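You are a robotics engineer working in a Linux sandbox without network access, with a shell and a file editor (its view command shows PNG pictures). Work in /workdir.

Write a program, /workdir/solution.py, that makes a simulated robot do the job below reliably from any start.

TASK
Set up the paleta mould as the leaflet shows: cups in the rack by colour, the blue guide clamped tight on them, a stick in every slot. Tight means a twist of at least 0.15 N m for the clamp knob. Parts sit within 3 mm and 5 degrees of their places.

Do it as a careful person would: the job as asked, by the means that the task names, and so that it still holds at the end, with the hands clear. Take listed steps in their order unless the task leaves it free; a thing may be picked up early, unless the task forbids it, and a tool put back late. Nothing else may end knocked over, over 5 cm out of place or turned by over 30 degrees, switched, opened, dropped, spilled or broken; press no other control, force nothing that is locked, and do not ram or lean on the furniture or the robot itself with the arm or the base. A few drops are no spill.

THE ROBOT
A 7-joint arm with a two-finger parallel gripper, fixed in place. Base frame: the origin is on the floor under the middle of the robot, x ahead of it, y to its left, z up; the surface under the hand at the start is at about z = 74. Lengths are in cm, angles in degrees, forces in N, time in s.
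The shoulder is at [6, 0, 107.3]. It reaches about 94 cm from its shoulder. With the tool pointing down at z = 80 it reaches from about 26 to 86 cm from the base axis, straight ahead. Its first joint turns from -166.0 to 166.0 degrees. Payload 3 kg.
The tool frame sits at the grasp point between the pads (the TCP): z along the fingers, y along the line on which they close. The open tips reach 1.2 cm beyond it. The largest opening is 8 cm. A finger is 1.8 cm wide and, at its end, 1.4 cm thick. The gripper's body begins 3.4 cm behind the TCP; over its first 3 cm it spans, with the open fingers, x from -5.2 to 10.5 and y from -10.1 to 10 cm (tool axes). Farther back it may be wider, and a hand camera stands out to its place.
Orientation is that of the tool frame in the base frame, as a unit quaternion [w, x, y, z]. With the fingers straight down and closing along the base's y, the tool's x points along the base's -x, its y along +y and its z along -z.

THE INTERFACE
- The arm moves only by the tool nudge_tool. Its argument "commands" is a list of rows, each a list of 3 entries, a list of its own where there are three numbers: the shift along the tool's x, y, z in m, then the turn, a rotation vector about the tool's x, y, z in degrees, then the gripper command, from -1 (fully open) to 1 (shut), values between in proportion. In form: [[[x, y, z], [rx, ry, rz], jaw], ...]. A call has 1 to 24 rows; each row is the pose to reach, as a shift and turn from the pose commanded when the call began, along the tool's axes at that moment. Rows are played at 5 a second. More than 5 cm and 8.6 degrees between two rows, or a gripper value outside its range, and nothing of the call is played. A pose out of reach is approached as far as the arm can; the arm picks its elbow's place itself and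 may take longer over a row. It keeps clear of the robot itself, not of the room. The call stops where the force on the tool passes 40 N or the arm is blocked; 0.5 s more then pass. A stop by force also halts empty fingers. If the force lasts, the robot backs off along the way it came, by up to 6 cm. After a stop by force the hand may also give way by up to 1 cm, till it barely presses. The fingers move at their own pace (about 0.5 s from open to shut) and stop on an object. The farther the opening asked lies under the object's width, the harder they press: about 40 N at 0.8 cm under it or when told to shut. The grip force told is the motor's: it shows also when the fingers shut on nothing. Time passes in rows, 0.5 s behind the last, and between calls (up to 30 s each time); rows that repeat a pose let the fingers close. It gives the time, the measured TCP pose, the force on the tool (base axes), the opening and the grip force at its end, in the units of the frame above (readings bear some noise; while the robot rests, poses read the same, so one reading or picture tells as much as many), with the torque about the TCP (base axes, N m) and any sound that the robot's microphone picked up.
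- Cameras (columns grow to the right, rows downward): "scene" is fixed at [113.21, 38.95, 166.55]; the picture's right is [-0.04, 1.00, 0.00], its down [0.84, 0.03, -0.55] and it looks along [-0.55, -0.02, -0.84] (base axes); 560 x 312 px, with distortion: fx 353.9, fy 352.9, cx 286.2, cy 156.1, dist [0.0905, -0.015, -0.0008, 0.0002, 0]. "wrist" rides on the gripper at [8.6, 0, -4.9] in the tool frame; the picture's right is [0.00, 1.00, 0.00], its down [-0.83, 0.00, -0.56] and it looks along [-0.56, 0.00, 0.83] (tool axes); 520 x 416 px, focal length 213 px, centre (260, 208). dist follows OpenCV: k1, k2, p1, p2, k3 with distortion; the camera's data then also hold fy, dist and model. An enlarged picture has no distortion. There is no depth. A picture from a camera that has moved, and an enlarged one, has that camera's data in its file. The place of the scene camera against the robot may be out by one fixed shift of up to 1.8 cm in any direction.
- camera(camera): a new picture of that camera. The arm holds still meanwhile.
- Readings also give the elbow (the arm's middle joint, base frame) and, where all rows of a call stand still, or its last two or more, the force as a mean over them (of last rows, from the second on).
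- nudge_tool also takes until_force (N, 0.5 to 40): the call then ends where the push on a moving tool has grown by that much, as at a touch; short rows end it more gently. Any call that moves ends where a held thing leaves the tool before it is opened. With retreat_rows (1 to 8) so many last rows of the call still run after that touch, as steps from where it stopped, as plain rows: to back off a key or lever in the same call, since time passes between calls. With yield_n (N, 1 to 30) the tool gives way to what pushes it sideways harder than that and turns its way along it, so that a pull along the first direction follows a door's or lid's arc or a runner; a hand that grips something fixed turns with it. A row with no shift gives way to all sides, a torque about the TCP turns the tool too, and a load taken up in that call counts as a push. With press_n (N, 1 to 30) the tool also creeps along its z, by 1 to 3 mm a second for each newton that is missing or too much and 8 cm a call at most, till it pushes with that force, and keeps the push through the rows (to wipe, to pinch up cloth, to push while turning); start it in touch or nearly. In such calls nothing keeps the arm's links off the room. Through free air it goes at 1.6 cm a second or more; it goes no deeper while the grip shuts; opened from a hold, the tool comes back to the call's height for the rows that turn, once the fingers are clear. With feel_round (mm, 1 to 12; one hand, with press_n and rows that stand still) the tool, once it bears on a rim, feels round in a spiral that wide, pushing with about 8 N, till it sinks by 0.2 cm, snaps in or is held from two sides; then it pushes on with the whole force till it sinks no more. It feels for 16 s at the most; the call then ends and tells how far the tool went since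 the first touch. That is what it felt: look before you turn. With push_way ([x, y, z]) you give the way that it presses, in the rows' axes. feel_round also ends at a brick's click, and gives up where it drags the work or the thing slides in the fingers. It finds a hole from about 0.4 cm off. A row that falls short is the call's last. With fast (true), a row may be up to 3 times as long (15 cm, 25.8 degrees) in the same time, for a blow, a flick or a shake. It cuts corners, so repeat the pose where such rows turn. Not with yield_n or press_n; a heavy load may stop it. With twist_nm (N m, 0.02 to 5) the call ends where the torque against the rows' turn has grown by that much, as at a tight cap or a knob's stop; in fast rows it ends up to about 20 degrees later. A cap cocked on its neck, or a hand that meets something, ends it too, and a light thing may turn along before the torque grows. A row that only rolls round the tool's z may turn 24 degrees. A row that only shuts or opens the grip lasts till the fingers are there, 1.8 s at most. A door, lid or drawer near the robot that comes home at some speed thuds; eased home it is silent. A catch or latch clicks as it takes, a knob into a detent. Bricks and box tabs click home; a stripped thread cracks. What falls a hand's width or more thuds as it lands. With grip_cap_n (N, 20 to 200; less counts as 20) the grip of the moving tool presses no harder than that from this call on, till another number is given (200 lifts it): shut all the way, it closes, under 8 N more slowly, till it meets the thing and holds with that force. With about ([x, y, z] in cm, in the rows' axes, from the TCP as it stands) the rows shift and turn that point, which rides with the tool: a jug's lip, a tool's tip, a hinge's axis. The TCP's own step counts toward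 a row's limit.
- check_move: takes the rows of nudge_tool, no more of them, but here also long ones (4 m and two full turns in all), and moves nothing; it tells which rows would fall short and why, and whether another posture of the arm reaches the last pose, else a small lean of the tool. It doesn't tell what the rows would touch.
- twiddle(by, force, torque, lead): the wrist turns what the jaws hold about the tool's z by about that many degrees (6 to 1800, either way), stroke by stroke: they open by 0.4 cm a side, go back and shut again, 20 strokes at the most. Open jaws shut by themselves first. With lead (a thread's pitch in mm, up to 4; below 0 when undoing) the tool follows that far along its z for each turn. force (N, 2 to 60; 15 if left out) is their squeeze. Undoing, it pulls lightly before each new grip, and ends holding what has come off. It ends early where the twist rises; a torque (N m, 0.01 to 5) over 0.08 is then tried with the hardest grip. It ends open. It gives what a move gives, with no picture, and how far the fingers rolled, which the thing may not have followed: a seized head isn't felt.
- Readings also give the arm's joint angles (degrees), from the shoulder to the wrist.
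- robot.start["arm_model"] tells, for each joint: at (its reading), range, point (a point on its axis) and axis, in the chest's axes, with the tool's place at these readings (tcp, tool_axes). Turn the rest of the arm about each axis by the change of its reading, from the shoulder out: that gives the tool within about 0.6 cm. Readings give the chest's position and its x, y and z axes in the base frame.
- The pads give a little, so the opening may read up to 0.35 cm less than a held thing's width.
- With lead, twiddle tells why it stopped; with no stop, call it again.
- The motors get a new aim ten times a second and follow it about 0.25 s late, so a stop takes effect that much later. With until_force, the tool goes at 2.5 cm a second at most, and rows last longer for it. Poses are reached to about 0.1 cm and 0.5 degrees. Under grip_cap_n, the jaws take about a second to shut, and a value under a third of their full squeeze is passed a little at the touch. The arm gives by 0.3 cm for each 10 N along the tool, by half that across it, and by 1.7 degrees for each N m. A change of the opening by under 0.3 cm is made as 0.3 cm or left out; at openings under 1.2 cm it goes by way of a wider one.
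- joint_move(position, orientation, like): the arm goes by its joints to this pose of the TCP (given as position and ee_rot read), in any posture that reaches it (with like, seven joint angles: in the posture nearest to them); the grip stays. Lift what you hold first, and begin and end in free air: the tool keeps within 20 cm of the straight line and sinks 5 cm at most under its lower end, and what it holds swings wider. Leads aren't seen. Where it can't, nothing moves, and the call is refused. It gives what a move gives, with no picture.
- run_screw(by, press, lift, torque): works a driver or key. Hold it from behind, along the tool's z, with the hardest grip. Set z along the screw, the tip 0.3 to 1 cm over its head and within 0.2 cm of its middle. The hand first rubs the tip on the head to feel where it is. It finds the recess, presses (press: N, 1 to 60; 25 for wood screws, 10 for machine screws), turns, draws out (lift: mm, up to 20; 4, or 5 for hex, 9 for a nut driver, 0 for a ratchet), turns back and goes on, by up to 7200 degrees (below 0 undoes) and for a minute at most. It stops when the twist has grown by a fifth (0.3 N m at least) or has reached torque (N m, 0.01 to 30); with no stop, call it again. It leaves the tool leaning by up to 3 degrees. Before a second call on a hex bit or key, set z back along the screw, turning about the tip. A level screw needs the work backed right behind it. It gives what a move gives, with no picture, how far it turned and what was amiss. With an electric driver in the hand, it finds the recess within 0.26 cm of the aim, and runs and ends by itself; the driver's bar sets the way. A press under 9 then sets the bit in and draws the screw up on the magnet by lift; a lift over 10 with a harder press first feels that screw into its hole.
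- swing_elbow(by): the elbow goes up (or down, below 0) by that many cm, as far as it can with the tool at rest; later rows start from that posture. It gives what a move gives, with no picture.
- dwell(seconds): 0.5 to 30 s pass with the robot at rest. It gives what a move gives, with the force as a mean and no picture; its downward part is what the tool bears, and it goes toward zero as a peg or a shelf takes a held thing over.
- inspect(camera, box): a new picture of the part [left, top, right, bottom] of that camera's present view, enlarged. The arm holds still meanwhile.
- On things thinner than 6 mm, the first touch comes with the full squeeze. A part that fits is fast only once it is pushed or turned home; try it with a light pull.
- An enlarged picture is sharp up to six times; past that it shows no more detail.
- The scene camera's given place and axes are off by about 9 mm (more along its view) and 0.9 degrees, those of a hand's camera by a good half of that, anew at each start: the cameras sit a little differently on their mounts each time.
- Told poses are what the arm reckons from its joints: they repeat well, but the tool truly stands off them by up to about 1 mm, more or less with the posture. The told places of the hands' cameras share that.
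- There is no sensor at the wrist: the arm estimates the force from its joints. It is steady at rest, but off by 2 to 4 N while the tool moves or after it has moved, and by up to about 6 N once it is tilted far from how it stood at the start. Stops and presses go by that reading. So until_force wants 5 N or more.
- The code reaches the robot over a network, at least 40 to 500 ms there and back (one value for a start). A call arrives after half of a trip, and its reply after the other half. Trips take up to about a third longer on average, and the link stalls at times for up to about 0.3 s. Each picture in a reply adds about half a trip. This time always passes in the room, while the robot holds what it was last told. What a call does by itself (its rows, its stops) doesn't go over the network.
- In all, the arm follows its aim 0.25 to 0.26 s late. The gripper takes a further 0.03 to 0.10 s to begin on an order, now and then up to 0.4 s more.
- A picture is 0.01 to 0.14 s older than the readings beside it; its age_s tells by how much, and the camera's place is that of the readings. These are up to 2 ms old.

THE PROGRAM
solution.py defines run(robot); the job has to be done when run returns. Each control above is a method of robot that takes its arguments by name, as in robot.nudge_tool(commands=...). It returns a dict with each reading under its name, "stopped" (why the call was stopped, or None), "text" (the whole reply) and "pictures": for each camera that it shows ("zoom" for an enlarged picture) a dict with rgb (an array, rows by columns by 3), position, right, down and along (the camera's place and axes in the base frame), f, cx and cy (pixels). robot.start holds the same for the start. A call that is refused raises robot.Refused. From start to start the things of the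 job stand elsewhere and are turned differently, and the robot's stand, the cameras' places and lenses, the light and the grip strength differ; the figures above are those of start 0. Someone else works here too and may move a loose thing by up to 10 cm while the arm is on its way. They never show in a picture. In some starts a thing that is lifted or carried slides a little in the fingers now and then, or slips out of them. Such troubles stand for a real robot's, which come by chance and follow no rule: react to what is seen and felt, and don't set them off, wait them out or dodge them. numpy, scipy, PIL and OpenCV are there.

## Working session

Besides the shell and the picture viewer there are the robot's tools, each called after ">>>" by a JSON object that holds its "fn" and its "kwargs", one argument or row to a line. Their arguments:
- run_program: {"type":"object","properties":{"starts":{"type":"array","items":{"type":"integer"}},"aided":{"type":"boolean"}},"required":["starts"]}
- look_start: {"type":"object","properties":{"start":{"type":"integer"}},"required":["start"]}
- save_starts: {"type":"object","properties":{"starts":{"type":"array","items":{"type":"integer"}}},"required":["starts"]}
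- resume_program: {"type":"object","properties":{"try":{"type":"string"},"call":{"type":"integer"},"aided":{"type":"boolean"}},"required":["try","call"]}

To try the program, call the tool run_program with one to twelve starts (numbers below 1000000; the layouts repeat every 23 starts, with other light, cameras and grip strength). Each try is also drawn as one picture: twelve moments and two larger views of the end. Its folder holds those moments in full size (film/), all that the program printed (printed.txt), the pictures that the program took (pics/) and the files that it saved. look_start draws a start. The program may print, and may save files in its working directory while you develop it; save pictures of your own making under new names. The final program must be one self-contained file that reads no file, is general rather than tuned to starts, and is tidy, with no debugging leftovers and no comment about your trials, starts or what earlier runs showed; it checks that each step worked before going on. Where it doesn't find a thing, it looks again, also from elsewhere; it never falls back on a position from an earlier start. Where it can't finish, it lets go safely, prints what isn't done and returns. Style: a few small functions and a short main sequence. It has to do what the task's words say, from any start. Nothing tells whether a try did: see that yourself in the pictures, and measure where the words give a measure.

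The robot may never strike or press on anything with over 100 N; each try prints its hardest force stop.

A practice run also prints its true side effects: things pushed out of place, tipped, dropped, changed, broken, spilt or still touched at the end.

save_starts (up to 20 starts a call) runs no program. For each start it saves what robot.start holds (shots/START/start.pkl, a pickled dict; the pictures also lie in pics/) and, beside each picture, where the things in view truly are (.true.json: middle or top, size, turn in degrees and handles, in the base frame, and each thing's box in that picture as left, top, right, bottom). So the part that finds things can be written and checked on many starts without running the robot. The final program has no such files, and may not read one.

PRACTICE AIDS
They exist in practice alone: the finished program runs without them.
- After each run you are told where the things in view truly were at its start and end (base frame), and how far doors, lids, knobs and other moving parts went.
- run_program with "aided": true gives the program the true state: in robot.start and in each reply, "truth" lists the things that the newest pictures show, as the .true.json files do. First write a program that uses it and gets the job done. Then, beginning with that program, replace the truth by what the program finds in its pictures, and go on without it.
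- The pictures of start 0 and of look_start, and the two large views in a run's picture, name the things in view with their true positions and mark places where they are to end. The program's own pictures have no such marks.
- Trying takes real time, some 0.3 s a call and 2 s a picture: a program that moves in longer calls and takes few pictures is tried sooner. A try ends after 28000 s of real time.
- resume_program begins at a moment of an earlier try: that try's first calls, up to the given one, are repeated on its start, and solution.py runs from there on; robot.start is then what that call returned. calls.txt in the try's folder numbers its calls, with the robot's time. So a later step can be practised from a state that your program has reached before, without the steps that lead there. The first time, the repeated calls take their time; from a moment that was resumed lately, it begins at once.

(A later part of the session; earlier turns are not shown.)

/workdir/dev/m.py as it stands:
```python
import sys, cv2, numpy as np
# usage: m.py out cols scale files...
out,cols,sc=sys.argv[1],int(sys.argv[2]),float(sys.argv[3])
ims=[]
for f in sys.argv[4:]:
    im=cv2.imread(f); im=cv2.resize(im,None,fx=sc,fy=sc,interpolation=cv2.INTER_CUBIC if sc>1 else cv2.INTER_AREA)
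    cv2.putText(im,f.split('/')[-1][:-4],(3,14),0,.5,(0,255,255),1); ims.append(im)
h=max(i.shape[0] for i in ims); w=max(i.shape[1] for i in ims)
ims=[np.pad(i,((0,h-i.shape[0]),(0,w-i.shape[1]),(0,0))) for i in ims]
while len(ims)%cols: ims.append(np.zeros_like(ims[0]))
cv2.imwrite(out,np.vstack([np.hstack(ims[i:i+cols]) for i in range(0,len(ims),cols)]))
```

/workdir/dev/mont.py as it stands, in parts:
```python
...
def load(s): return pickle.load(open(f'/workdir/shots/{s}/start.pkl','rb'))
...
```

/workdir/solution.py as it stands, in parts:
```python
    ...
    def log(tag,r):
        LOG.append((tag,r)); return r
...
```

>>> {"fn": "run_program", "kwargs": {
  "starts": [0],
  "aided": true
}}

```text
start 0: the program ran to its end; ended at 35 s after 38 calls; force stops 0; side effects: none; picture: runs/005_start0/film.png
truly, at the start (base frame, cm): red paleta cup middle [65.9, 23.5, 79.6], turned -87.0 degrees; paleta stick middle [31.7, 63.5, 80.9], turned 135.0 degrees; red paleta cup middle [88.3, 18.9, 75.1], turned 40.0 degrees; paleta stick middle [27.5, 59.3, 80.9], turned 135.0 degrees; yellow paleta cup middle [54.4, 26.4, 79.6], turned -139.0 degrees; paleta stick middle [28.7, 66.5, 80.9], turned 135.0 degrees; yellow paleta cup middle [73.5, 44.7, 79.6], turned -25.0 degrees; paleta stick middle [24.5, 62.3, 80.9], turned 135.0 degrees; green paleta cup middle [76.4, 33.9, 79.6], turned 3.0 degrees; paleta stick middle [25.8, 69.5, 80.9], turned 135.0 degrees; green paleta cup middle [62.2, 15.6, 79.6], turned -15.0 degrees; paleta stick middle [21.5, 65.2, 80.9], turned 135.0 degrees; purple paleta cup middle [60.8, 31.8, 79.6], turned 135.0 degrees; paleta stick middle [22.8, 72.4, 80.9], turned 135.0 degrees; purple paleta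 cup middle [75.7, 22.0, 79.6], turned 150.0 degrees; paleta stick middle [18.6, 68.2, 80.9], turned 135.0 degrees
truly, at the end (base frame, cm): red paleta cup middle [65.9, 23.5, 79.6], turned -87.0 degrees; paleta stick middle [31.7, 63.5, 80.9], turned 135.0 degrees; red paleta cup middle [88.3, 18.9, 75.1], turned 40.0 degrees; paleta stick middle [27.5, 59.3, 80.9], turned 135.0 degrees; yellow paleta cup middle [54.4, 26.4, 79.6], turned -139.0 degrees; paleta stick middle [28.7, 66.5, 80.9], turned 135.0 degrees; yellow paleta cup middle [73.5, 44.7, 79.6], turned -25.0 degrees; paleta stick middle [24.5, 62.3, 80.9], turned 135.0 degrees; green paleta cup middle [76.4, 33.9, 79.6], turned 3.0 degrees; paleta stick middle [25.8, 69.5, 80.9], turned 135.0 degrees; green paleta cup middle [62.2, 15.6, 79.6], turned -15.0 degrees; paleta stick middle [21.5, 65.2, 80.9], turned 135.0 degrees; purple paleta cup middle [60.8, 31.8, 79.6], turned 135.0 degrees; paleta stick middle [22.8, 72.4, 80.9], turned 135.0 degrees; purple paleta cup middle [75.7, 22.0, 79.6], turned 150.0 degrees; paleta stick middle [18.6, 68.2, 80.9], turned 135.0 degrees
 [62.2, 15.6, 79.6], 'size': [5.1, 2.5, 8.8], 'yaw': -15.0, 'tilt': 0, 'foot_top_z': [75.2, 84.0]}, {'name': 'paleta stick', 'centre': [21.5, 65.2, 80.9], 'size': [1.0, 0.2, 11.4], 'yaw': 135.0, 'tilt': 2, 'foot_top_z': [75.2, 86.6]}, {'name': 'purple paleta cup', 'centre': [60.8, 31.8, 79.6], 'size': [5.1, 2.5, 8.8], 'yaw': 135.0, 'tilt': 0, 'foot_top_z': [75.2, 84.0]}, {'name': 'paleta stick', 'centre': [22.8, 72.4, 80.9], 'size': [1.0, 0.2, 11.4], 'yaw': 135.0, 'tilt': 2, 'foot_top_z': [75.2, 86.6]}, {'name': 'purple paleta cup', 'centre': [75.7, 22.0, 79.6], 'size': [5.1, 2.5, 8.8], 'yaw': 150.0, 'tilt': 0, 'foot_top_z':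 [75.2, 84.0]}, {'name': 'paleta stick', 'centre': [18.6, 68.2, 80.9], 'size': [1.0, 0.2, 11.4], 'yaw': 135.0, 'tilt': 2, 'foot_top_z': [75.2, 86.6]}], 'pictures': {}}
jm [ 49.19  50.29 100.  ] [49.29, 50.24, 100.07] [-0.001, -0.382, 0.924, 0.001] [54.5, 23.7, -6.1, 96.6, 3.0, 60.0, 2.4] 3.4 None [] 1.1
[] 0.4
jm [ 49.19  50.29 100.  ] [49.12, 50.2, 100.03] [-0.27, -0.366, 0.884, -0.11] [48.8, 62.2, -0.8, 29.2, 3.1, 122.5, 4.0] 6.9 None [] 1.3
[] 0.5
jm [ 49.19  50.29 100.  ] [49.13, 50.3, 99.98] [0.0, 0.924, -0.384, -0.001] [17.5, 28.5, 37.7, 96.3, -19.2, 61.7, -73.9] 9.7 None [] 1.1
[] 0.5
jm [ 49.19  50.29 100.  ] [49.16, 50.29, 100.01] [0.0, 0.383, 0.924, 0.001] [61.0, 24.0, -13.4, 96.9, 6.3, 59.7, 90.4] 14.5 None [] 2.1
[] 0.5
jm [53.43 54.54 92.  ] [53.47, 54.51, 91.98] [0.0, -0.383, 0.924, -0.002] [27.2, 44.0, 29.2, 81.4, -23.1, 60.6, 15.9] 17.2 None [] 1.0
[] 0.3
jm [54.85 55.95 92.  ] [54.87, 56.0, 92.01] [0.001, 0.925, -0.381, 0.001] [26.0, 49.7, 33.8, 73.7, -28.1, 64.8, -72.9] 20.2 None [] 1.3
[] 0.5
jm [54.85 55.95 92.  ] [54.83, 55.91, 92.03] [0.0, 0.382, 0.924, -0.002] [53.0, 44.3, -5.8, 74.8, 4.6, 61.3, 91.6] 25.0 None [] 1.9
[] 0.4
refused it found no way there; nothing moved
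jm [53.43 37.57 92.  ] [53.39, 37.6, 92.05] [0.0, -0.383, 0.924, -0.001] [1.6, 25.7, 39.0, 113.9, -21.9, 47.7, 7.8] 28.0 None [] 1.3
[] 0.3
jm [35.05 55.95 92.  ] [34.99, 55.98, 92.01] [0.0, -0.383, 0.924, -0.002] [26.2, 30.8, 40.0, 107.5, -25.2, 51.0, 33.7] 29.8 None [] 0.7
[] 0.3
jm [25.15 65.85 94.  ] [25.12, 65.86, 93.96] [0.0, -0.383, 0.924, -0.001] [42.2, 38.4, 38.9, 92.2, -27.1, 59.3, 44.3] 31.3 None [] 0.6
[] 0.4
jm [25.15 65.85 94.  ] [25.17, 65.86, 93.96] [0.002, 0.924, -0.383, 0.0] [42.6, 38.3, 38.5, 92.0, -26.7, 59.4, -46.1] 34.4 None [] 1.2
[] 0.4
refused it found no way there; nothing moved
refused it found no way there; nothing moved
```

```bash
cd /workdir; d=$(ls -d runs/* | tail -1); echo $d; cat $d/printed.txt; ls $d $d/pics | tr '\n' ' '
```

```text
runs/005_start0
t: 0.7
position: [46.64, 25.97, 112.79]
ee_rot: [0.0, 0.0, 1.0, 0.0]
force: [0.7, 1.4, 0.5]
wrist_torque: [-0.15, 0.12, -0.16]
width: 8.0
grip_force: 0.0
joint angles: [31.6, -13.5, 0.9, 125.0, 0.2, 68.4, 32.4]
elbow: [6.51, 0.5, 139.98]
joints allow a turn about the tool's z of: [90.0, -250.0]
chest position: [-0.0, 0.01, 107.29]
chest axes: [[1.0, 0.0, 0.0], [0.0, 1.0, 0.0], [0.0, 0.0, 1.0]] [] ['stopped', 'text', 't', 'position', 'ee_rot', 'force', 'wrist_torque', 'width', 'grip_force', 'joint angles', 'elbow', "joints allow a turn about the tool's z of", 'chest position', 'chest axes', 'truth', 'pictures'] 0.4030938148498535
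{'stopped': None, 'text': 'would fall short: row 1 (row 1: the arm is stretched; short by 19.4 cm and 0.0 degrees; no clear posture reaches the last pose from here)', 'would fall short': 'row 1 (row 1: the arm is stretched; short by 19.4 cm and 0.0 degrees; no clear posture reaches the last pose from here)', 'truth': [{'name': 'red paleta cup', 'centre': [65.9, 23.5, 79.6], 'size': [5.1, 2.5, 8.8], 'yaw': -87.0, 'tilt': 0, 'foot_top_z': [75.2, 84.0]}, {'name': 'paleta stick', 'centre': [31.7, 63.5, 80.9], 'size': [1.0, 0.2, 11.4], 'yaw': 135.0, 'tilt': 2, 'foot_top_z': [75.2, 86.6]}, {'name': 'red paleta cup', 'centre': [88.3, 18.9, 75.1], 'size': [5.1, 2.5, 8.8], 'yaw': 40.0, 'tilt': 88, 'foot_top_z': [73.7, 76.5]}, {'name': 'paleta stick', 'centre': [27.5, 59.3, 80.9], 'size': [1.0, 0.2, 11.4], 'yaw': 135.0, 'tilt': 2, 'foot_top_z': [75.2, 86.6]}, {'name': 'yellow paleta cup', 'centre': [54.4, 26.4, 79.6], 'size': [5.1, 2.5, 8.8], 'yaw': -139.0, 'tilt': 0, 'foot_top_z': [75.2, 84.0]}, {'name': 'paleta stick', 'centre': [28.7, 66.5, 80.9], 'size': [1.0, 0.2, 11.4], 'yaw': 135.0, 'tilt': 2, 'foot_top_z': [75.2, 86.6]}, {'name': 'yellow paleta cup', 'centre': [73.5, 44.7, 79.6], 'size': [5.1, 2.5, 8.8], 'yaw': -25.0, 'tilt': 0, 'foot_top_z': [75.2, 84.0]}, {'name': 'paleta stick', 'centre': [24.5, 62.3, 80.9], 'size': [1.0, 0.2, 11.4], 'yaw': 135.0, 'tilt': 2, 'foot_top_z': [75.2, 86.6]}, {'name': 'green paleta cup', 'centre': [76.4, 33.9, 79.6], 'size': [5.1, 2.5, 8.8], 'yaw': 3.0, 'tilt': 0, 'foot_top_z': [75.2, 84.0]}, {'name': 'paleta stick', 'centre': [25.8, 69.5, 80.9], 'size': [1.0, 0.2, 11.4], 'yaw': 135.0, 'tilt': 2, 'foot_top_z': [75.2, 86.6]}, {'name': 'green paleta cup', 'centre': [62.2, 15.6, 79.6], 'size': [5.1, 2.5, 8.8], 'yaw': -15.0, 'tilt': 0, 'foot_top_z':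 [75.2, 84.0]}, {'name': 'paleta stick', 'centre': [21.5, 65.2, 80.9], 'size': [1.0, 0.2, 11.4], 'yaw': 135.0, 'tilt': 2, 'foot_top_z': [75.2, 86.6]}, {'name': 'purple paleta cup', 'centre': [60.8, 31.8, 79.6], 'size': [5.1, 2.5, 8.8], 'yaw': 135.0, 'tilt': 0, 'foot_top_z': [75.2, 84.0]}, {'name': 'paleta stick', 'centre': [22.8, 72.4, 80.9], 'size': [1.0, 0.2, 11.4], 'yaw': 135.0, 'tilt': 2, 'foot_top_z': [75.2, 86.6]}, {'name': 'purple paleta cup', 'centre': [75.7, 22.0, 79.6], 'size': [5.1, 2.5, 8.8], 'yaw': 150.0, 'tilt': 0, 'foot_top_z': [75.2, 84.0]}, {'name': 'paleta stick', 'centre': [18.6, 68.2, 80.9], 'size': [1.0, 0.2, 11.4], 'yaw': 135.0, 'tilt': 2, 'foot_top_z': [75.2, 86.6]}], 'pictures': {}}
jm [ 49.19  50.29 100.  ] [49.29, 50.24, 100.07] [-0.001, -0.382, 0.924, 0.001] [54.5, 23.7, -6.1, 96.6, 3.0, 60.0, 2.4] 3.4 None [] 1.1
[] 0.4
jm [ 49.19  50.29 100.  ] [49.12, 50.2, 100.03] [-0.27, -0.366, 0.884, -0.11] [48.8, 62.2, -0.8, 29.2, 3.1, 122.5, 4.0] 6.9 None [] 1.3
[] 0.5
jm [ 49.19  50.29 100.  ] [49.13, 50.3, 99.98] [0.0, 0.924, -0.384, -0.001] [17.5, 28.5, 37.7, 96.3, -19.2, 61.7, -73.9] 9.7 None [] 1.1
[] 0.5
jm [ 49.19  50.29 100.  ] [49.16, 50.29, 100.01] [0.0, 0.383, 0.924, 0.001] [61.0, 24.0, -13.4, 96.9, 6.3, 59.7, 90.4] 14.5 None [] 2.1
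[] 0.5
jm [53.43 54.54 92.  ] [53.47, 54.51, 91.98] [0.0, -0.383, 0.924, -0.002] [27.2, 44.0, 29.2, 81.4, -23.1, 60.6, 15.9] 17.2 None [] 1.0
[] 0.3
jm [54.85 55.95 92.  ] [54.87, 56.0, 92.01] [0.001, 0.925, -0.381, 0.001] [26.0, 49.7, 33.8, 73.7, -28.1, 64.8, -72.9] 20.2 None [] 1.3
[] 0.5
jm [54.85 55.95 92.  ] [54.83, 55.91, 92.03] [0.0, 0.382, 0.924, -0.002] [53.0, 44.3, -5.8, 74.8, 4.6, 61.3, 91.6] 25.0 None [] 1.9
[] 0.4
refused it found no way there; nothing moved
jm [53.43 37.57 92.  ] [53.39, 37.6, 92.05] [0.0, -0.383, 0.924, -0.001] [1.6, 25.7, 39.0, 113.9, -21.9, 47.7, 7.8] 28.0 None [] 1.3
[] 0.3
jm [35.05 55.95 92.  ] [34.99, 55.98, 92.01] [0.0, -0.383, 0.924, -0.002] [26.2, 30.8, 40.0, 107.5, -25.2, 51.0, 33.7] 29.8 None [] 0.7
[] 0.3
jm [25.15 65.85 94.  ] [25.12, 65.86, 93.96] [0.0, -0.383, 0.924, -0.001] [42.2, 38.4, 38.9, 92.2, -27.1, 59.3, 44.3] 31.3 None [] 0.6
[] 0.4
jm [25.15 65.85 94.  ] [25.17, 65.86, 93.96] [0.002, 0.924, -0.383, 0.0] [42.6, 38.3, 38.5, 92.0, -26.7, 59.4, -46.1] 34.4 None [] 1.2
[] 0.4
refused it found no way there; nothing moved
refused it found no way there; nothing moved
runs/005_start0: calls.txt film film.png log.pkl pics printed.txt solution.py  runs/005_start0/pics: 000_scene.json 000_scene.png 000_wrist.json 000_wrist.png 004_wrist.json 004_wrist.png 005_zoom.json 005_zoom.png 008_wrist.json 008_wrist.png 009_zoom.json 009_zoom.png 011_wrist.json 011_wrist.png 012_zoom.json 012_zoom.png 015_wrist.json 015_wrist.png 016_zoom.json 016_zoom.png 018_wrist.json 018_wrist.png 019_zoom.json 019_zoom.png 022_wrist.json 022_wrist.png 023_zoom.json 023_zoom.png 025_wrist.json 025_wrist.png 026_zoom.json 026_zoom.png 030_wrist.json 030_wrist.png 031_zoom.json 031_zoom.png 033_wrist.json 033_wrist.png 034_zoom.json 034_zoom.png 037_wrist.json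 037_wrist.png 038_zoom.json 038_zoom.png 040_wrist.json 040_wrist.png 041_zoom.json 041_zoom.png 
```

```bash
cd /workdir; p=runs/005_start0/pics; python3 dev/m.py v/a.png 3 1.2 $p/004_wrist.png $p/009_zoom.png $p/018_wrist.png $p/019_zoom.png $p/030_wrist.png $p/033_wrist.png $p/034_zoom.png $p/037_wrist.png $p/040_wrist.png
```

```text
(no output)
```

View /workdir/v/a.png

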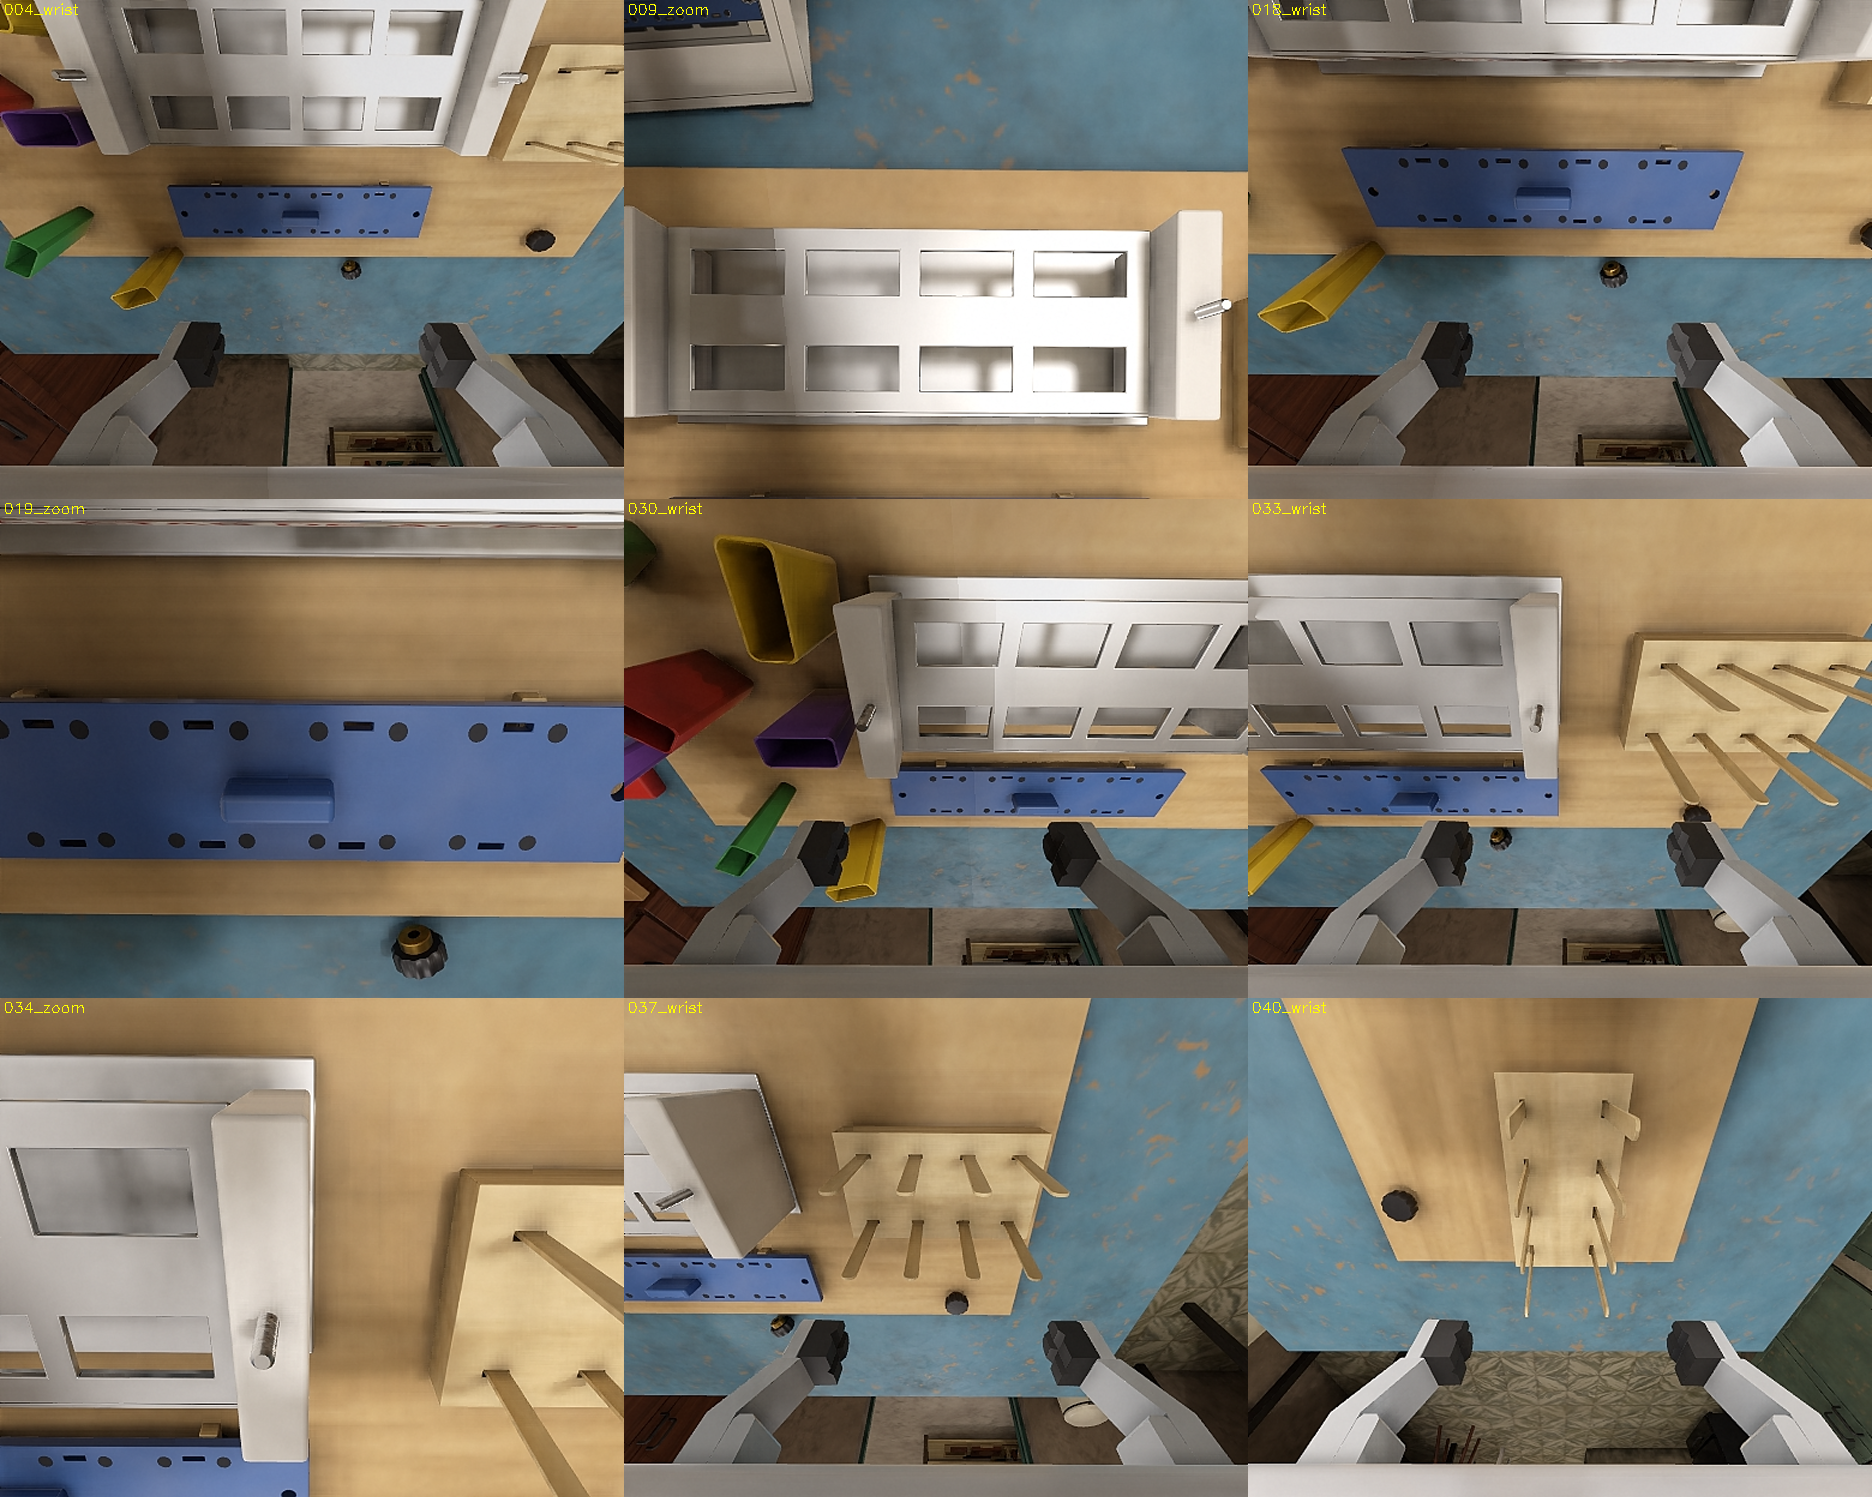

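```bash
cd /workdir; cat > dev/ba0.py <<'E'
import pickle, numpy as np, cv2
from scipy.spatial.transform import Rotation as Rot
from scipy.optimize import least_squares
L=pickle.load(open('runs/005_start0/log.pkl','rb'))
def q2R(q): return Rot.from_quat([q[1],q[2],q[3],q[0]]).as_matrix()
pics=[]
for tag,r in L:
    if tag=='jm': last=r
    else:
        p=list(r['pictures'].values())[0]; p['tag']=tag
        p['R']=np.array([p['right'],p['down'],p['along']]).T
        pics.append(p)
        if tag=='cam':
            R=q2R(last['ee_rot']); print((R.T@(p['position']-last['position'])).round(3),Rot.from_matrix(R.T@p['R']).as_euler('xyz',degrees=True).round(2),[k for k in r if k not in('text','truth','pictures')])
def cam(p,c):
    return p['R']@Rot.from_rotvec(np.radians(c[3:])).as_matrix(), p['position']+p['R']@c[:3]
def proj(p,X,c):
    R,t=cam(p,c); Y=(X-t)@R
    return np.stack([p['f']*Y[...,0]/Y[...,2]+p['cx'],p['f']*Y[...,1]/Y[...,2]+p['cy']],-1)
def back(p,uv,z,c):
    R,t=cam(p,c); uv=np.asarray(uv,float)
    d=np.stack([(uv[...,0]-p['cx'])/p['f'],(uv[...,1]-p['cy'])/p['f'],np.ones(uv.shape[:-1])],-1)@R.T
    return t+d*((z-t[2])/d[...,2])[...,None]
U=np.array([-1,1,0])/2**.5; V=np.array([1,1,0])/2**.5; Z=np.array([0,0,1.]); S=np.array([25.15,65.85,0]); BR=np.array([U,V,Z])
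def blobs(p):
    im=p['rgb'].astype(float); b=cv2.GaussianBlur(im[...,2]-im[...,0],(0,0),.6)
    hsv=cv2.cvtColor(p['rgb'],cv2.COLOR_RGB2HSV)
    m=((hsv[...,0]>105)&(hsv[...,0]<122)&(hsv[...,1]>90)&(hsv[...,2]>60)).astype(np.uint8)
    n,lab,st,_=cv2.connectedComponentsWithStats(m)
    if n<2: return np.zeros((0,3))
    k=1+np.argmax(st[1:,4]); m=(lab==k).astype(np.uint8)
    n,lab,st,ce=cv2.connectedComponentsWithStats(1-m,connectivity=4)
    out=[]
    for i in range(1,n):
        if 8<st[i,4]<1500:
            reg=cv2.dilate((lab==i).astype(np.uint8),np.ones((5,5)))>0
            ring=cv2.dilate(reg.astype(np.uint8),np.ones((3,3))).astype(bool)&~reg
            B=im[...,2]; w=np.clip((np.median(B[ring])-B)/(np.median(B[ring])-np.median(B[lab==i])),0,1)*reg
            w[w<.15]=0
            yy,xx=np.nonzero(w); ww=w[yy,xx]; out.append([(xx*ww).sum()/ww.sum(),(yy*ww).sum()/ww.sum(),ww.sum()])
    return np.array(out).reshape(-1,3)
if __name__=='__main__':
  for i in (0,8,9,11):
    p=pics[i]; b=blobs(p); X=(back(p,b[:,:2],77,np.zeros(6))-S)@BR.T
    o=np.lexsort((X[:,0],X[:,1].round()//3)); print(i,len(b)); print(X[o,:2].round(2).tolist())
E
python3 dev/ba0.py
```

```text
[ 8.59   0.058 -4.841] [-34.17   0.    90.  ] ['stopped', 'taken']
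[ 8.542  0.057 -4.815] [-34.2   -0.11  90.02] ['stopped', 'taken']
[ 8.54  -0.038 -4.796] [-3.420e+01 -8.000e-02  8.997e+01] ['stopped', 'taken']
[ 8.630e+00  5.000e-03 -4.803e+00] [-3.429e+01 -3.000e-02  8.999e+01] ['stopped', 'taken']
[ 8.592  0.057 -4.817] [-34.19  -0.    89.97] ['stopped', 'taken']
[ 8.526  0.025 -4.808] [-3.416e+01  2.000e-02  9.009e+01] ['stopped', 'taken']
[ 8.648e+00 -6.000e-03 -4.813e+00] [-3.424e+01 -3.000e-02  8.997e+01] ['stopped', 'taken']
[ 8.595  0.031 -4.833] [-3.422e+01 -5.000e-02  9.001e+01] ['stopped', 'taken']
[ 8.57   0.036 -4.827] [-3.421e+01  3.000e-02  9.007e+01] ['stopped', 'taken']
[ 8.546  0.052 -4.854] [-3.419e+01 -6.000e-02  9.009e+01] ['stopped', 'taken']
[ 8.535  0.014 -4.857] [-34.16   0.    89.96] ['stopped', 'taken']
0 24
[[-26.37, 8.47], [-43.39, 11.03], [-40.11, 8.69], [-38.56, 8.5], [-37.05, 8.72], [-34.0, 8.75], [-32.47, 8.54], [-30.92, 8.76], [-29.49, 11.01], [-27.93, 8.84], [-24.82, 8.8], [-21.76, 8.81], [-20.27, 8.62], [-18.71, 8.83], [-15.47, 11.18], [-40.13, 13.45], [-38.61, 13.67], [-37.07, 13.45], [-34.03, 13.43], [-30.96, 13.46], [-26.44, 13.69], [-24.86, 13.5], [-21.8, 13.62], [-18.76, 13.69]]
8 27
[[-43.28, 11.16], [-40.01, 8.84], [-38.46, 8.66], [-36.96, 8.85], [-33.92, 8.87], [-32.39, 8.67], [-30.87, 8.89], [-30.03, 11.03], [-27.84, 8.91], [-26.32, 8.73], [-24.79, 8.92], [-21.76, 8.94], [-20.26, 8.75], [-18.71, 8.97], [-15.48, 11.32], [-40.03, 13.53], [-38.48, 13.71], [-36.98, 13.54], [-33.95, 13.55], [-32.45, 13.74], [-30.91, 13.57], [-27.87, 13.6], [-26.37, 13.8], [-24.84, 13.62], [-21.8, 13.63], [-20.33, 13.8], [-18.77, 13.64]]
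9 27
[[-39.83, 8.91], [-38.43, 8.66], [-36.94, 8.87], [-33.9, 8.89], [-32.36, 8.69], [-30.85, 8.91], [-30.45, 10.93], [-27.81, 8.93], [-26.3, 8.73], [-24.77, 8.94], [-21.73, 8.97], [-20.24, 8.77], [-18.69, 8.98], [-15.56, 11.39], [-40.01, 13.55], [-38.44, 13.73], [-36.96, 13.56], [-33.93, 13.58], [-32.39, 13.77], [-31.83, 12.23], [-30.88, 13.6], [-27.85, 13.62], [-26.34, 13.82], [-24.81, 13.64], [-21.77, 13.65], [-20.3, 13.83], [-18.74, 13.67]]
11 12
[[-37.65, 8.87], [-35.74, 10.89], [-33.1, 8.73], [-32.05, 11.22], [-31.36, 10.4], [-28.33, 11.03], [-37.67, 13.59], [-34.64, 13.62], [-33.15, 13.83], [nan, nan], [nan, nan], [nan, nan]]/workdir/dev/ba0.py:38: RuntimeWarning: divide by zero encountered in divide
  B=im[...,2]; w=np.clip((np.median(B[ring])-B)/(np.median(B[ring])-np.median(B[lab==i])),0,1)*reg
/workdir/dev/ba0.py:38: RuntimeWarning: invalid value encountered in divide
  B=im[...,2]; w=np.clip((np.median(B[ring])-B)/(np.median(B[ring])-np.median(B[lab==i])),0,1)*reg
```

```bash
cd /workdir; cat > dev/ba1.py <<'E'
import sys,io,contextlib; sys.path.insert(0,'dev')
with contextlib.redirect_stdout(io.StringIO()): from ba0 import *
np.seterr(all='ignore')
def model(g):
    P=[]
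    for v in (-1,1):
        for u in (-1.5,-.5,.5,1.5):
            P+=[[u*g[0]-g[1],v*g[2],0],[u*g[0]+g[1],v*g[2],0],[u*g[0],v*g[3],0]]
    P+=[[-g[4],0,0],[g[4],0,0]]
    return np.array(P)
def world(P,x): return S+(P@Rot.from_euler('z',x[3],degrees=True).as_matrix().T+x[:3])@BR
x=np.r_[np.zeros(6),-29.4,11.2,77,0.2,6.05,1.5,2.3,2.5,13.9,0.]
B=[blobs(p) for p in pics]
for it,tol in enumerate((.8,.6,.3,.15)):
    W=world(model(x[10:]),x[6:10]); obs=[]
    for i,p in enumerate(pics):
        b=B[i]; b=b[np.isfinite(b).all(1)]
        if len(b)<8: continue
        X=back(p,b[:,:2]+x[15],x[8],x[:6]); D=np.linalg.norm(X[:,None]-W[None],axis=2)
        k=D.argmin(1); ok=D.min(1)<tol
        if ok.sum()>=6: obs.append((i,k[ok],b[ok,:2]))
    def f(x):
        W=world(model(x[10:]),x[6:10])
        return np.concatenate([((proj(pics[i],W[k],x[:6])-uv-x[15])*np.where((k%3==2)|(k>23),.1,1)[:,None]).ravel() for i,k,uv in obs])
    r=least_squares(f,x,loss='soft_l1',f_scale=.3); x=r.x
    print(x.round(3),np.median(abs(r.fun)),len(obs))
W=world(model(x[10:]),x[6:10])
for i,k,uv in obs:
    ok=(k%3!=2)&(k<24); d=(back(pics[i],uv+x[15],x[8],x[:6])-W[k])[ok]@BR.T
    print(i,pics[i]['tag'],ok.sum(),d.mean(0).round(3)[:2],d.std(0).round(3)[:2])
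np.save('dev/c0.npy',x)
E
python3 dev/ba1.py
```

```text
[-4.7500e-01  3.8000e-01 -4.0500e-01 -3.1900e-01  2.5700e-01 -3.0000e-01
 -2.9752e+01  1.1647e+01  7.7211e+01 -4.0000e-03  6.2010e+00  1.5500e+00
  2.3990e+00  2.5850e+00  1.4170e+01  4.2100e-01] 0.0509231882788157 15
[-4.8200e-01  3.3800e-01 -3.8200e-01 -3.7500e-01  2.5300e-01 -2.8800e-01
 -2.9758e+01  1.1647e+01  7.7190e+01  2.0000e-03  6.2010e+00  1.5520e+00
  2.4000e+00  2.5980e+00  1.4169e+01  4.7500e-01] 0.04122703515911591 17
[-4.8100e-01  3.4000e-01 -3.8300e-01 -3.7400e-01  2.5200e-01 -2.8800e-01
 -2.9758e+01  1.1647e+01  7.7192e+01  2.0000e-03  6.2010e+00  1.5510e+00
  2.4000e+00  2.5990e+00  1.4169e+01  4.6900e-01] 0.04072481235957784 17
[-4.8000e-01  3.3800e-01 -3.8200e-01 -3.7600e-01  2.5100e-01 -2.8800e-01
 -2.9758e+01  1.1647e+01  7.7191e+01  5.0000e-03  6.2010e+00  1.5520e+00
  2.4000e+00  2.5990e+00  1.4159e+01  4.6700e-01] 0.039124900084025735 17
0 cam 14 [0.011 0.024] [0.017 0.034]
1 zoom 12 [0.017 0.005] [0.003 0.011]
2 cam 13 [-0.016  0.001] [0.021 0.036]
4 cam 12 [-0.013  0.012] [0.01  0.012]
5 zoom 10 [-0.002 -0.007] [0.007 0.003]
6 cam 16 [-0.012  0.004] [0.008 0.015]
7 zoom 16 [0.008 0.001] [0.004 0.002]
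8 cam 16 [-0.005 -0.001] [0.005 0.006]
9 zoom 15 [-0.003 -0.004] [0.003 0.003]
10 cam 3 [ 0.01  -0.009] [0.003 0.002]
12 cam 9 [-0.006 -0.002] [0.005 0.004]
13 zoom 10 [-0.009  0.001] [0.006 0.003]
14 cam 6 [-0.026 -0.007] [0.01  0.007]
15 zoom 6 [ 0.001 -0.005] [0.005 0.002]
16 cam 12 [-0.017  0.006] [0.014 0.029]
17 zoom 4 [ 0.011 -0.018] [0.003 0.003]
18 cam 5 [-0.021  0.017] [0.008 0.011]
```

```bash
cd /workdir; cat > solution.py <<'E'
import numpy as np, pickle, time
from scipy.spatial.transform import Rotation as Rot
LOG=[]
def q2R(q): return Rot.from_quat([q[1],q[2],q[3],q[0]]).as_matrix()
def R2q(R):
    q=Rot.from_matrix(R).as_quat(); return [q[3],q[0],q[1],q[2]]
def down(yaw,tilt=0):
    return Rot.from_euler('z',yaw,degrees=True).as_matrix()@np.diag([-1.,1,-1])@Rot.from_euler('y',tilt,degrees=True).as_matrix()
def run(robot):
    def log(tag,r):
        LOG.append((tag,r)); return r
    def jm(p,R):
        r=robot.joint_move(position=list(map(float,p)),orientation=list(map(float,R2q(R))))
        return log('jm',r)
    U=np.array([-1,1,0])/2**.5; V=np.array([1,1,0])/2**.5; Z=np.array([0,0,1.])
    S=np.array([25.15,65.85,0])
    def B(u,v,z): return S+u*U+v*V+z*Z
    def zoom(cam,p,X,half):
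        R=np.array([p['right'],p['down'],p['along']]); Y=R@(X-p['position'])
        c=np.array([p['f']*Y[0]/Y[2]+p['cx'],p['f']*Y[1]/Y[2]+p['cy']]); h=max(half*p['f']/Y[2],p['rgb'].shape[0]/12)
        H,W=p['rgb'].shape[:2]
        b=[max(0,c[0]-h),max(0,c[1]-h),min(W,c[0]+h),min(H,c[1]+h)]
        try: log('zoom',robot.inspect(camera=cam,box=[int(x) for x in b]))
        except robot.Refused as e: print(e)
    sc=robot.start['pictures']['scene']
    plan=[((-30,6,100,45,0),[]),
     ((-20,12,88,45,0),[((-15.5,11.6,77.2),2),((-26.6,9,77.2),2),((-22,22,75),2.5),((-29.7,11.6,78),3)]),
     ((-3,18,86,45,0),[((-2,16,76),2.5)]),
     ((-3,15,80,135,-10),[((2,16,76),2.5)]),
     ((-14,18,84,135,-30),[((2,16,76),2.5),((0,0,81),7)]),
     ((-30,12,95,-135,-30),[((-15.5,0,85),2.5),((-30,0,80),8)]),
     ((-30,-12,93,45,-30),[((-15.5,0,85),2.5),((-30,0,80),8),((-20,0,80),5)]),
     ((-14,-8,90,45,-20),[((-15.5,0,85),2.5),((-6,-3,81),6)]),
     ((0,-8,90,45,-20),[((-2,-3,86),2.5),((-2,-3,78),2.5)]),
     ((-21,4,92,45,0),[((-20.4,-2.6,81.5),4),((-15.5,0,85),2.5)]),
     ((-48,6,92,45,0),[((-48.9,-7.2,80),6),((-49.3,1.1,80),6)]),
     ((-48,2,92,135,0),[((-48.9,-7.2,80),6),((-49.3,1.1,80),6)]),
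     ((-25,-12,95,0,0),'hand'),((-25,-12,95,90,0),'hand'),((-25,-12,95,-90,0),'hand'),
     ((-25,-5,100,90,-50),'hand'),((-25,-5,100,0,-50),'hand')]
    for (u,v,z,yaw,tilt),tg in plan:
        try:
            jm(np.array(LOG[-1][1].get('position',last) if LOG else robot.start['position'])*[1,1,0]+[0,0,103],lastR if LOG else down(0))
        except Exception as e: pass
        try:
            jm(B(u,v,103),down(yaw,tilt))
            r=jm(B(u,v,z),down(yaw,tilt)); last=r['position']; lastR=down(yaw,tilt)
        except robot.Refused as e:
            print('refused',u,v,z); continue
        r=log('cam',robot.camera(camera='wrist')); p=r['pictures']['wrist']
        if tg=='hand':
            zoom('scene',sc,B(u,v,z)-lastR[:,2]*6,12)
        else:
            for X,h in tg: zoom('wrist',p,B(*X),h)
    pickle.dump(LOG,open('log.pkl','wb'))
E
python3 - <<'E'
import re
s=open('/workdir/solution.py').read()
s=s.replace("np.array(LOG[-1][1].get('position',last) if LOG else robot.start['position'])","np.array(last)").replace("lastR if LOG else down(0)","lastR").replace("    sc=robot","    last=robot.start['position']; lastR=down(0)\n    sc=robot")
open('/workdir/solution.py','w').write(s)
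E
```

```text
(no output)
```

>>> {"fn": "run_program", "kwargs": {
  "starts": [0],
  "aided": true
}}

```text
start 0: the program ran to its end; ended at 80 s after 86 calls; force stops 0; side effects: none; picture: runs/006_start0/film.png
truly, at the start (base frame, cm): red paleta cup middle [65.9, 23.5, 79.6], turned -87.0 degrees; paleta stick middle [31.7, 63.5, 80.9], turned 135.0 degrees; red paleta cup middle [88.3, 18.9, 75.1], turned 40.0 degrees; paleta stick middle [27.5, 59.3, 80.9], turned 135.0 degrees; yellow paleta cup middle [54.4, 26.4, 79.6], turned -139.0 degrees; paleta stick middle [28.7, 66.5, 80.9], turned 135.0 degrees; yellow paleta cup middle [73.5, 44.7, 79.6], turned -25.0 degrees; paleta stick middle [24.5, 62.3, 80.9], turned 135.0 degrees; green paleta cup middle [76.4, 33.9, 79.6], turned 3.0 degrees; paleta stick middle [25.8, 69.5, 80.9], turned 135.0 degrees; green paleta cup middle [62.2, 15.6, 79.6], turned -15.0 degrees; paleta stick middle [21.5, 65.2, 80.9], turned 135.0 degrees; purple paleta cup middle [60.8, 31.8, 79.6], turned 135.0 degrees; paleta stick middle [22.8, 72.4, 80.9], turned 135.0 degrees; purple paleta cup middle [75.7, 22.0, 79.6], turned 150.0 degrees; paleta stick middle [18.6, 68.2, 80.9], turned 135.0 degrees
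truly, at the end (base frame, cm): red paleta cup middle [65.9, 23.5, 79.6], turned -87.0 degrees; paleta stick middle [31.7, 63.5, 80.9], turned 135.0 degrees; red paleta cup middle [88.3, 18.9, 75.1], turned 40.0 degrees; paleta stick middle [27.5, 59.3, 80.9], turned 135.0 degrees; yellow paleta cup middle [54.4, 26.4, 79.6], turned -139.0 degrees; paleta stick middle [28.7, 66.5, 80.9], turned 135.0 degrees; yellow paleta cup middle [73.5, 44.7, 79.6], turned -25.0 degrees; paleta stick middle [24.5, 62.3, 80.9], turned 135.0 degrees; green paleta cup middle [76.4, 33.9, 79.6], turned 3.0 degrees; paleta stick middle [25.8, 69.5, 80.9], turned 135.0 degrees; green paleta cup middle [62.2, 15.6, 79.6], turned -15.0 degrees; paleta stick middle [21.5, 65.2, 80.9], turned 135.0 degrees; purple paleta cup middle [60.8, 31.8, 79.6], turned 135.0 degrees; paleta stick middle [22.8, 72.4, 80.9], turned 135.0 degrees; purple paleta cup middle [75.7, 22.0, 79.6], turned 150.0 degrees; paleta stick middle [18.6, 68.2, 80.9], turned 135.0 degrees
refused -3 18 86
refused -3 15 80
refused -30 12 95
```

```bash
cd /workdir; d=$(ls -d runs/* | tail -1); echo $d; ls $d/pics/*.png | xargs -n1 basename | tr '\n' ' '; python3 dev/m.py v/a.png 5 .75 $(ls $d/pics/*zoom.png|head -25)
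```

```text
runs/006_start0
000_scene.png 000_wrist.png 004_wrist.png 009_wrist.png 010_zoom.png 011_zoom.png 012_zoom.png 013_zoom.png 022_wrist.png 023_zoom.png 024_zoom.png 031_wrist.png 032_zoom.png 033_zoom.png 034_zoom.png 039_wrist.png 040_zoom.png 041_zoom.png 046_wrist.png 047_zoom.png 048_zoom.png 052_wrist.png 053_zoom.png 054_zoom.png 059_wrist.png 060_zoom.png 061_zoom.png 066_wrist.png 067_zoom.png 068_zoom.png 073_wrist.png 074_zoom.png 079_wrist.png 080_zoom.png 085_wrist.png 086_zoom.png 091_wrist.png 092_zoom.png 097_wrist.png 098_zoom.png 
```

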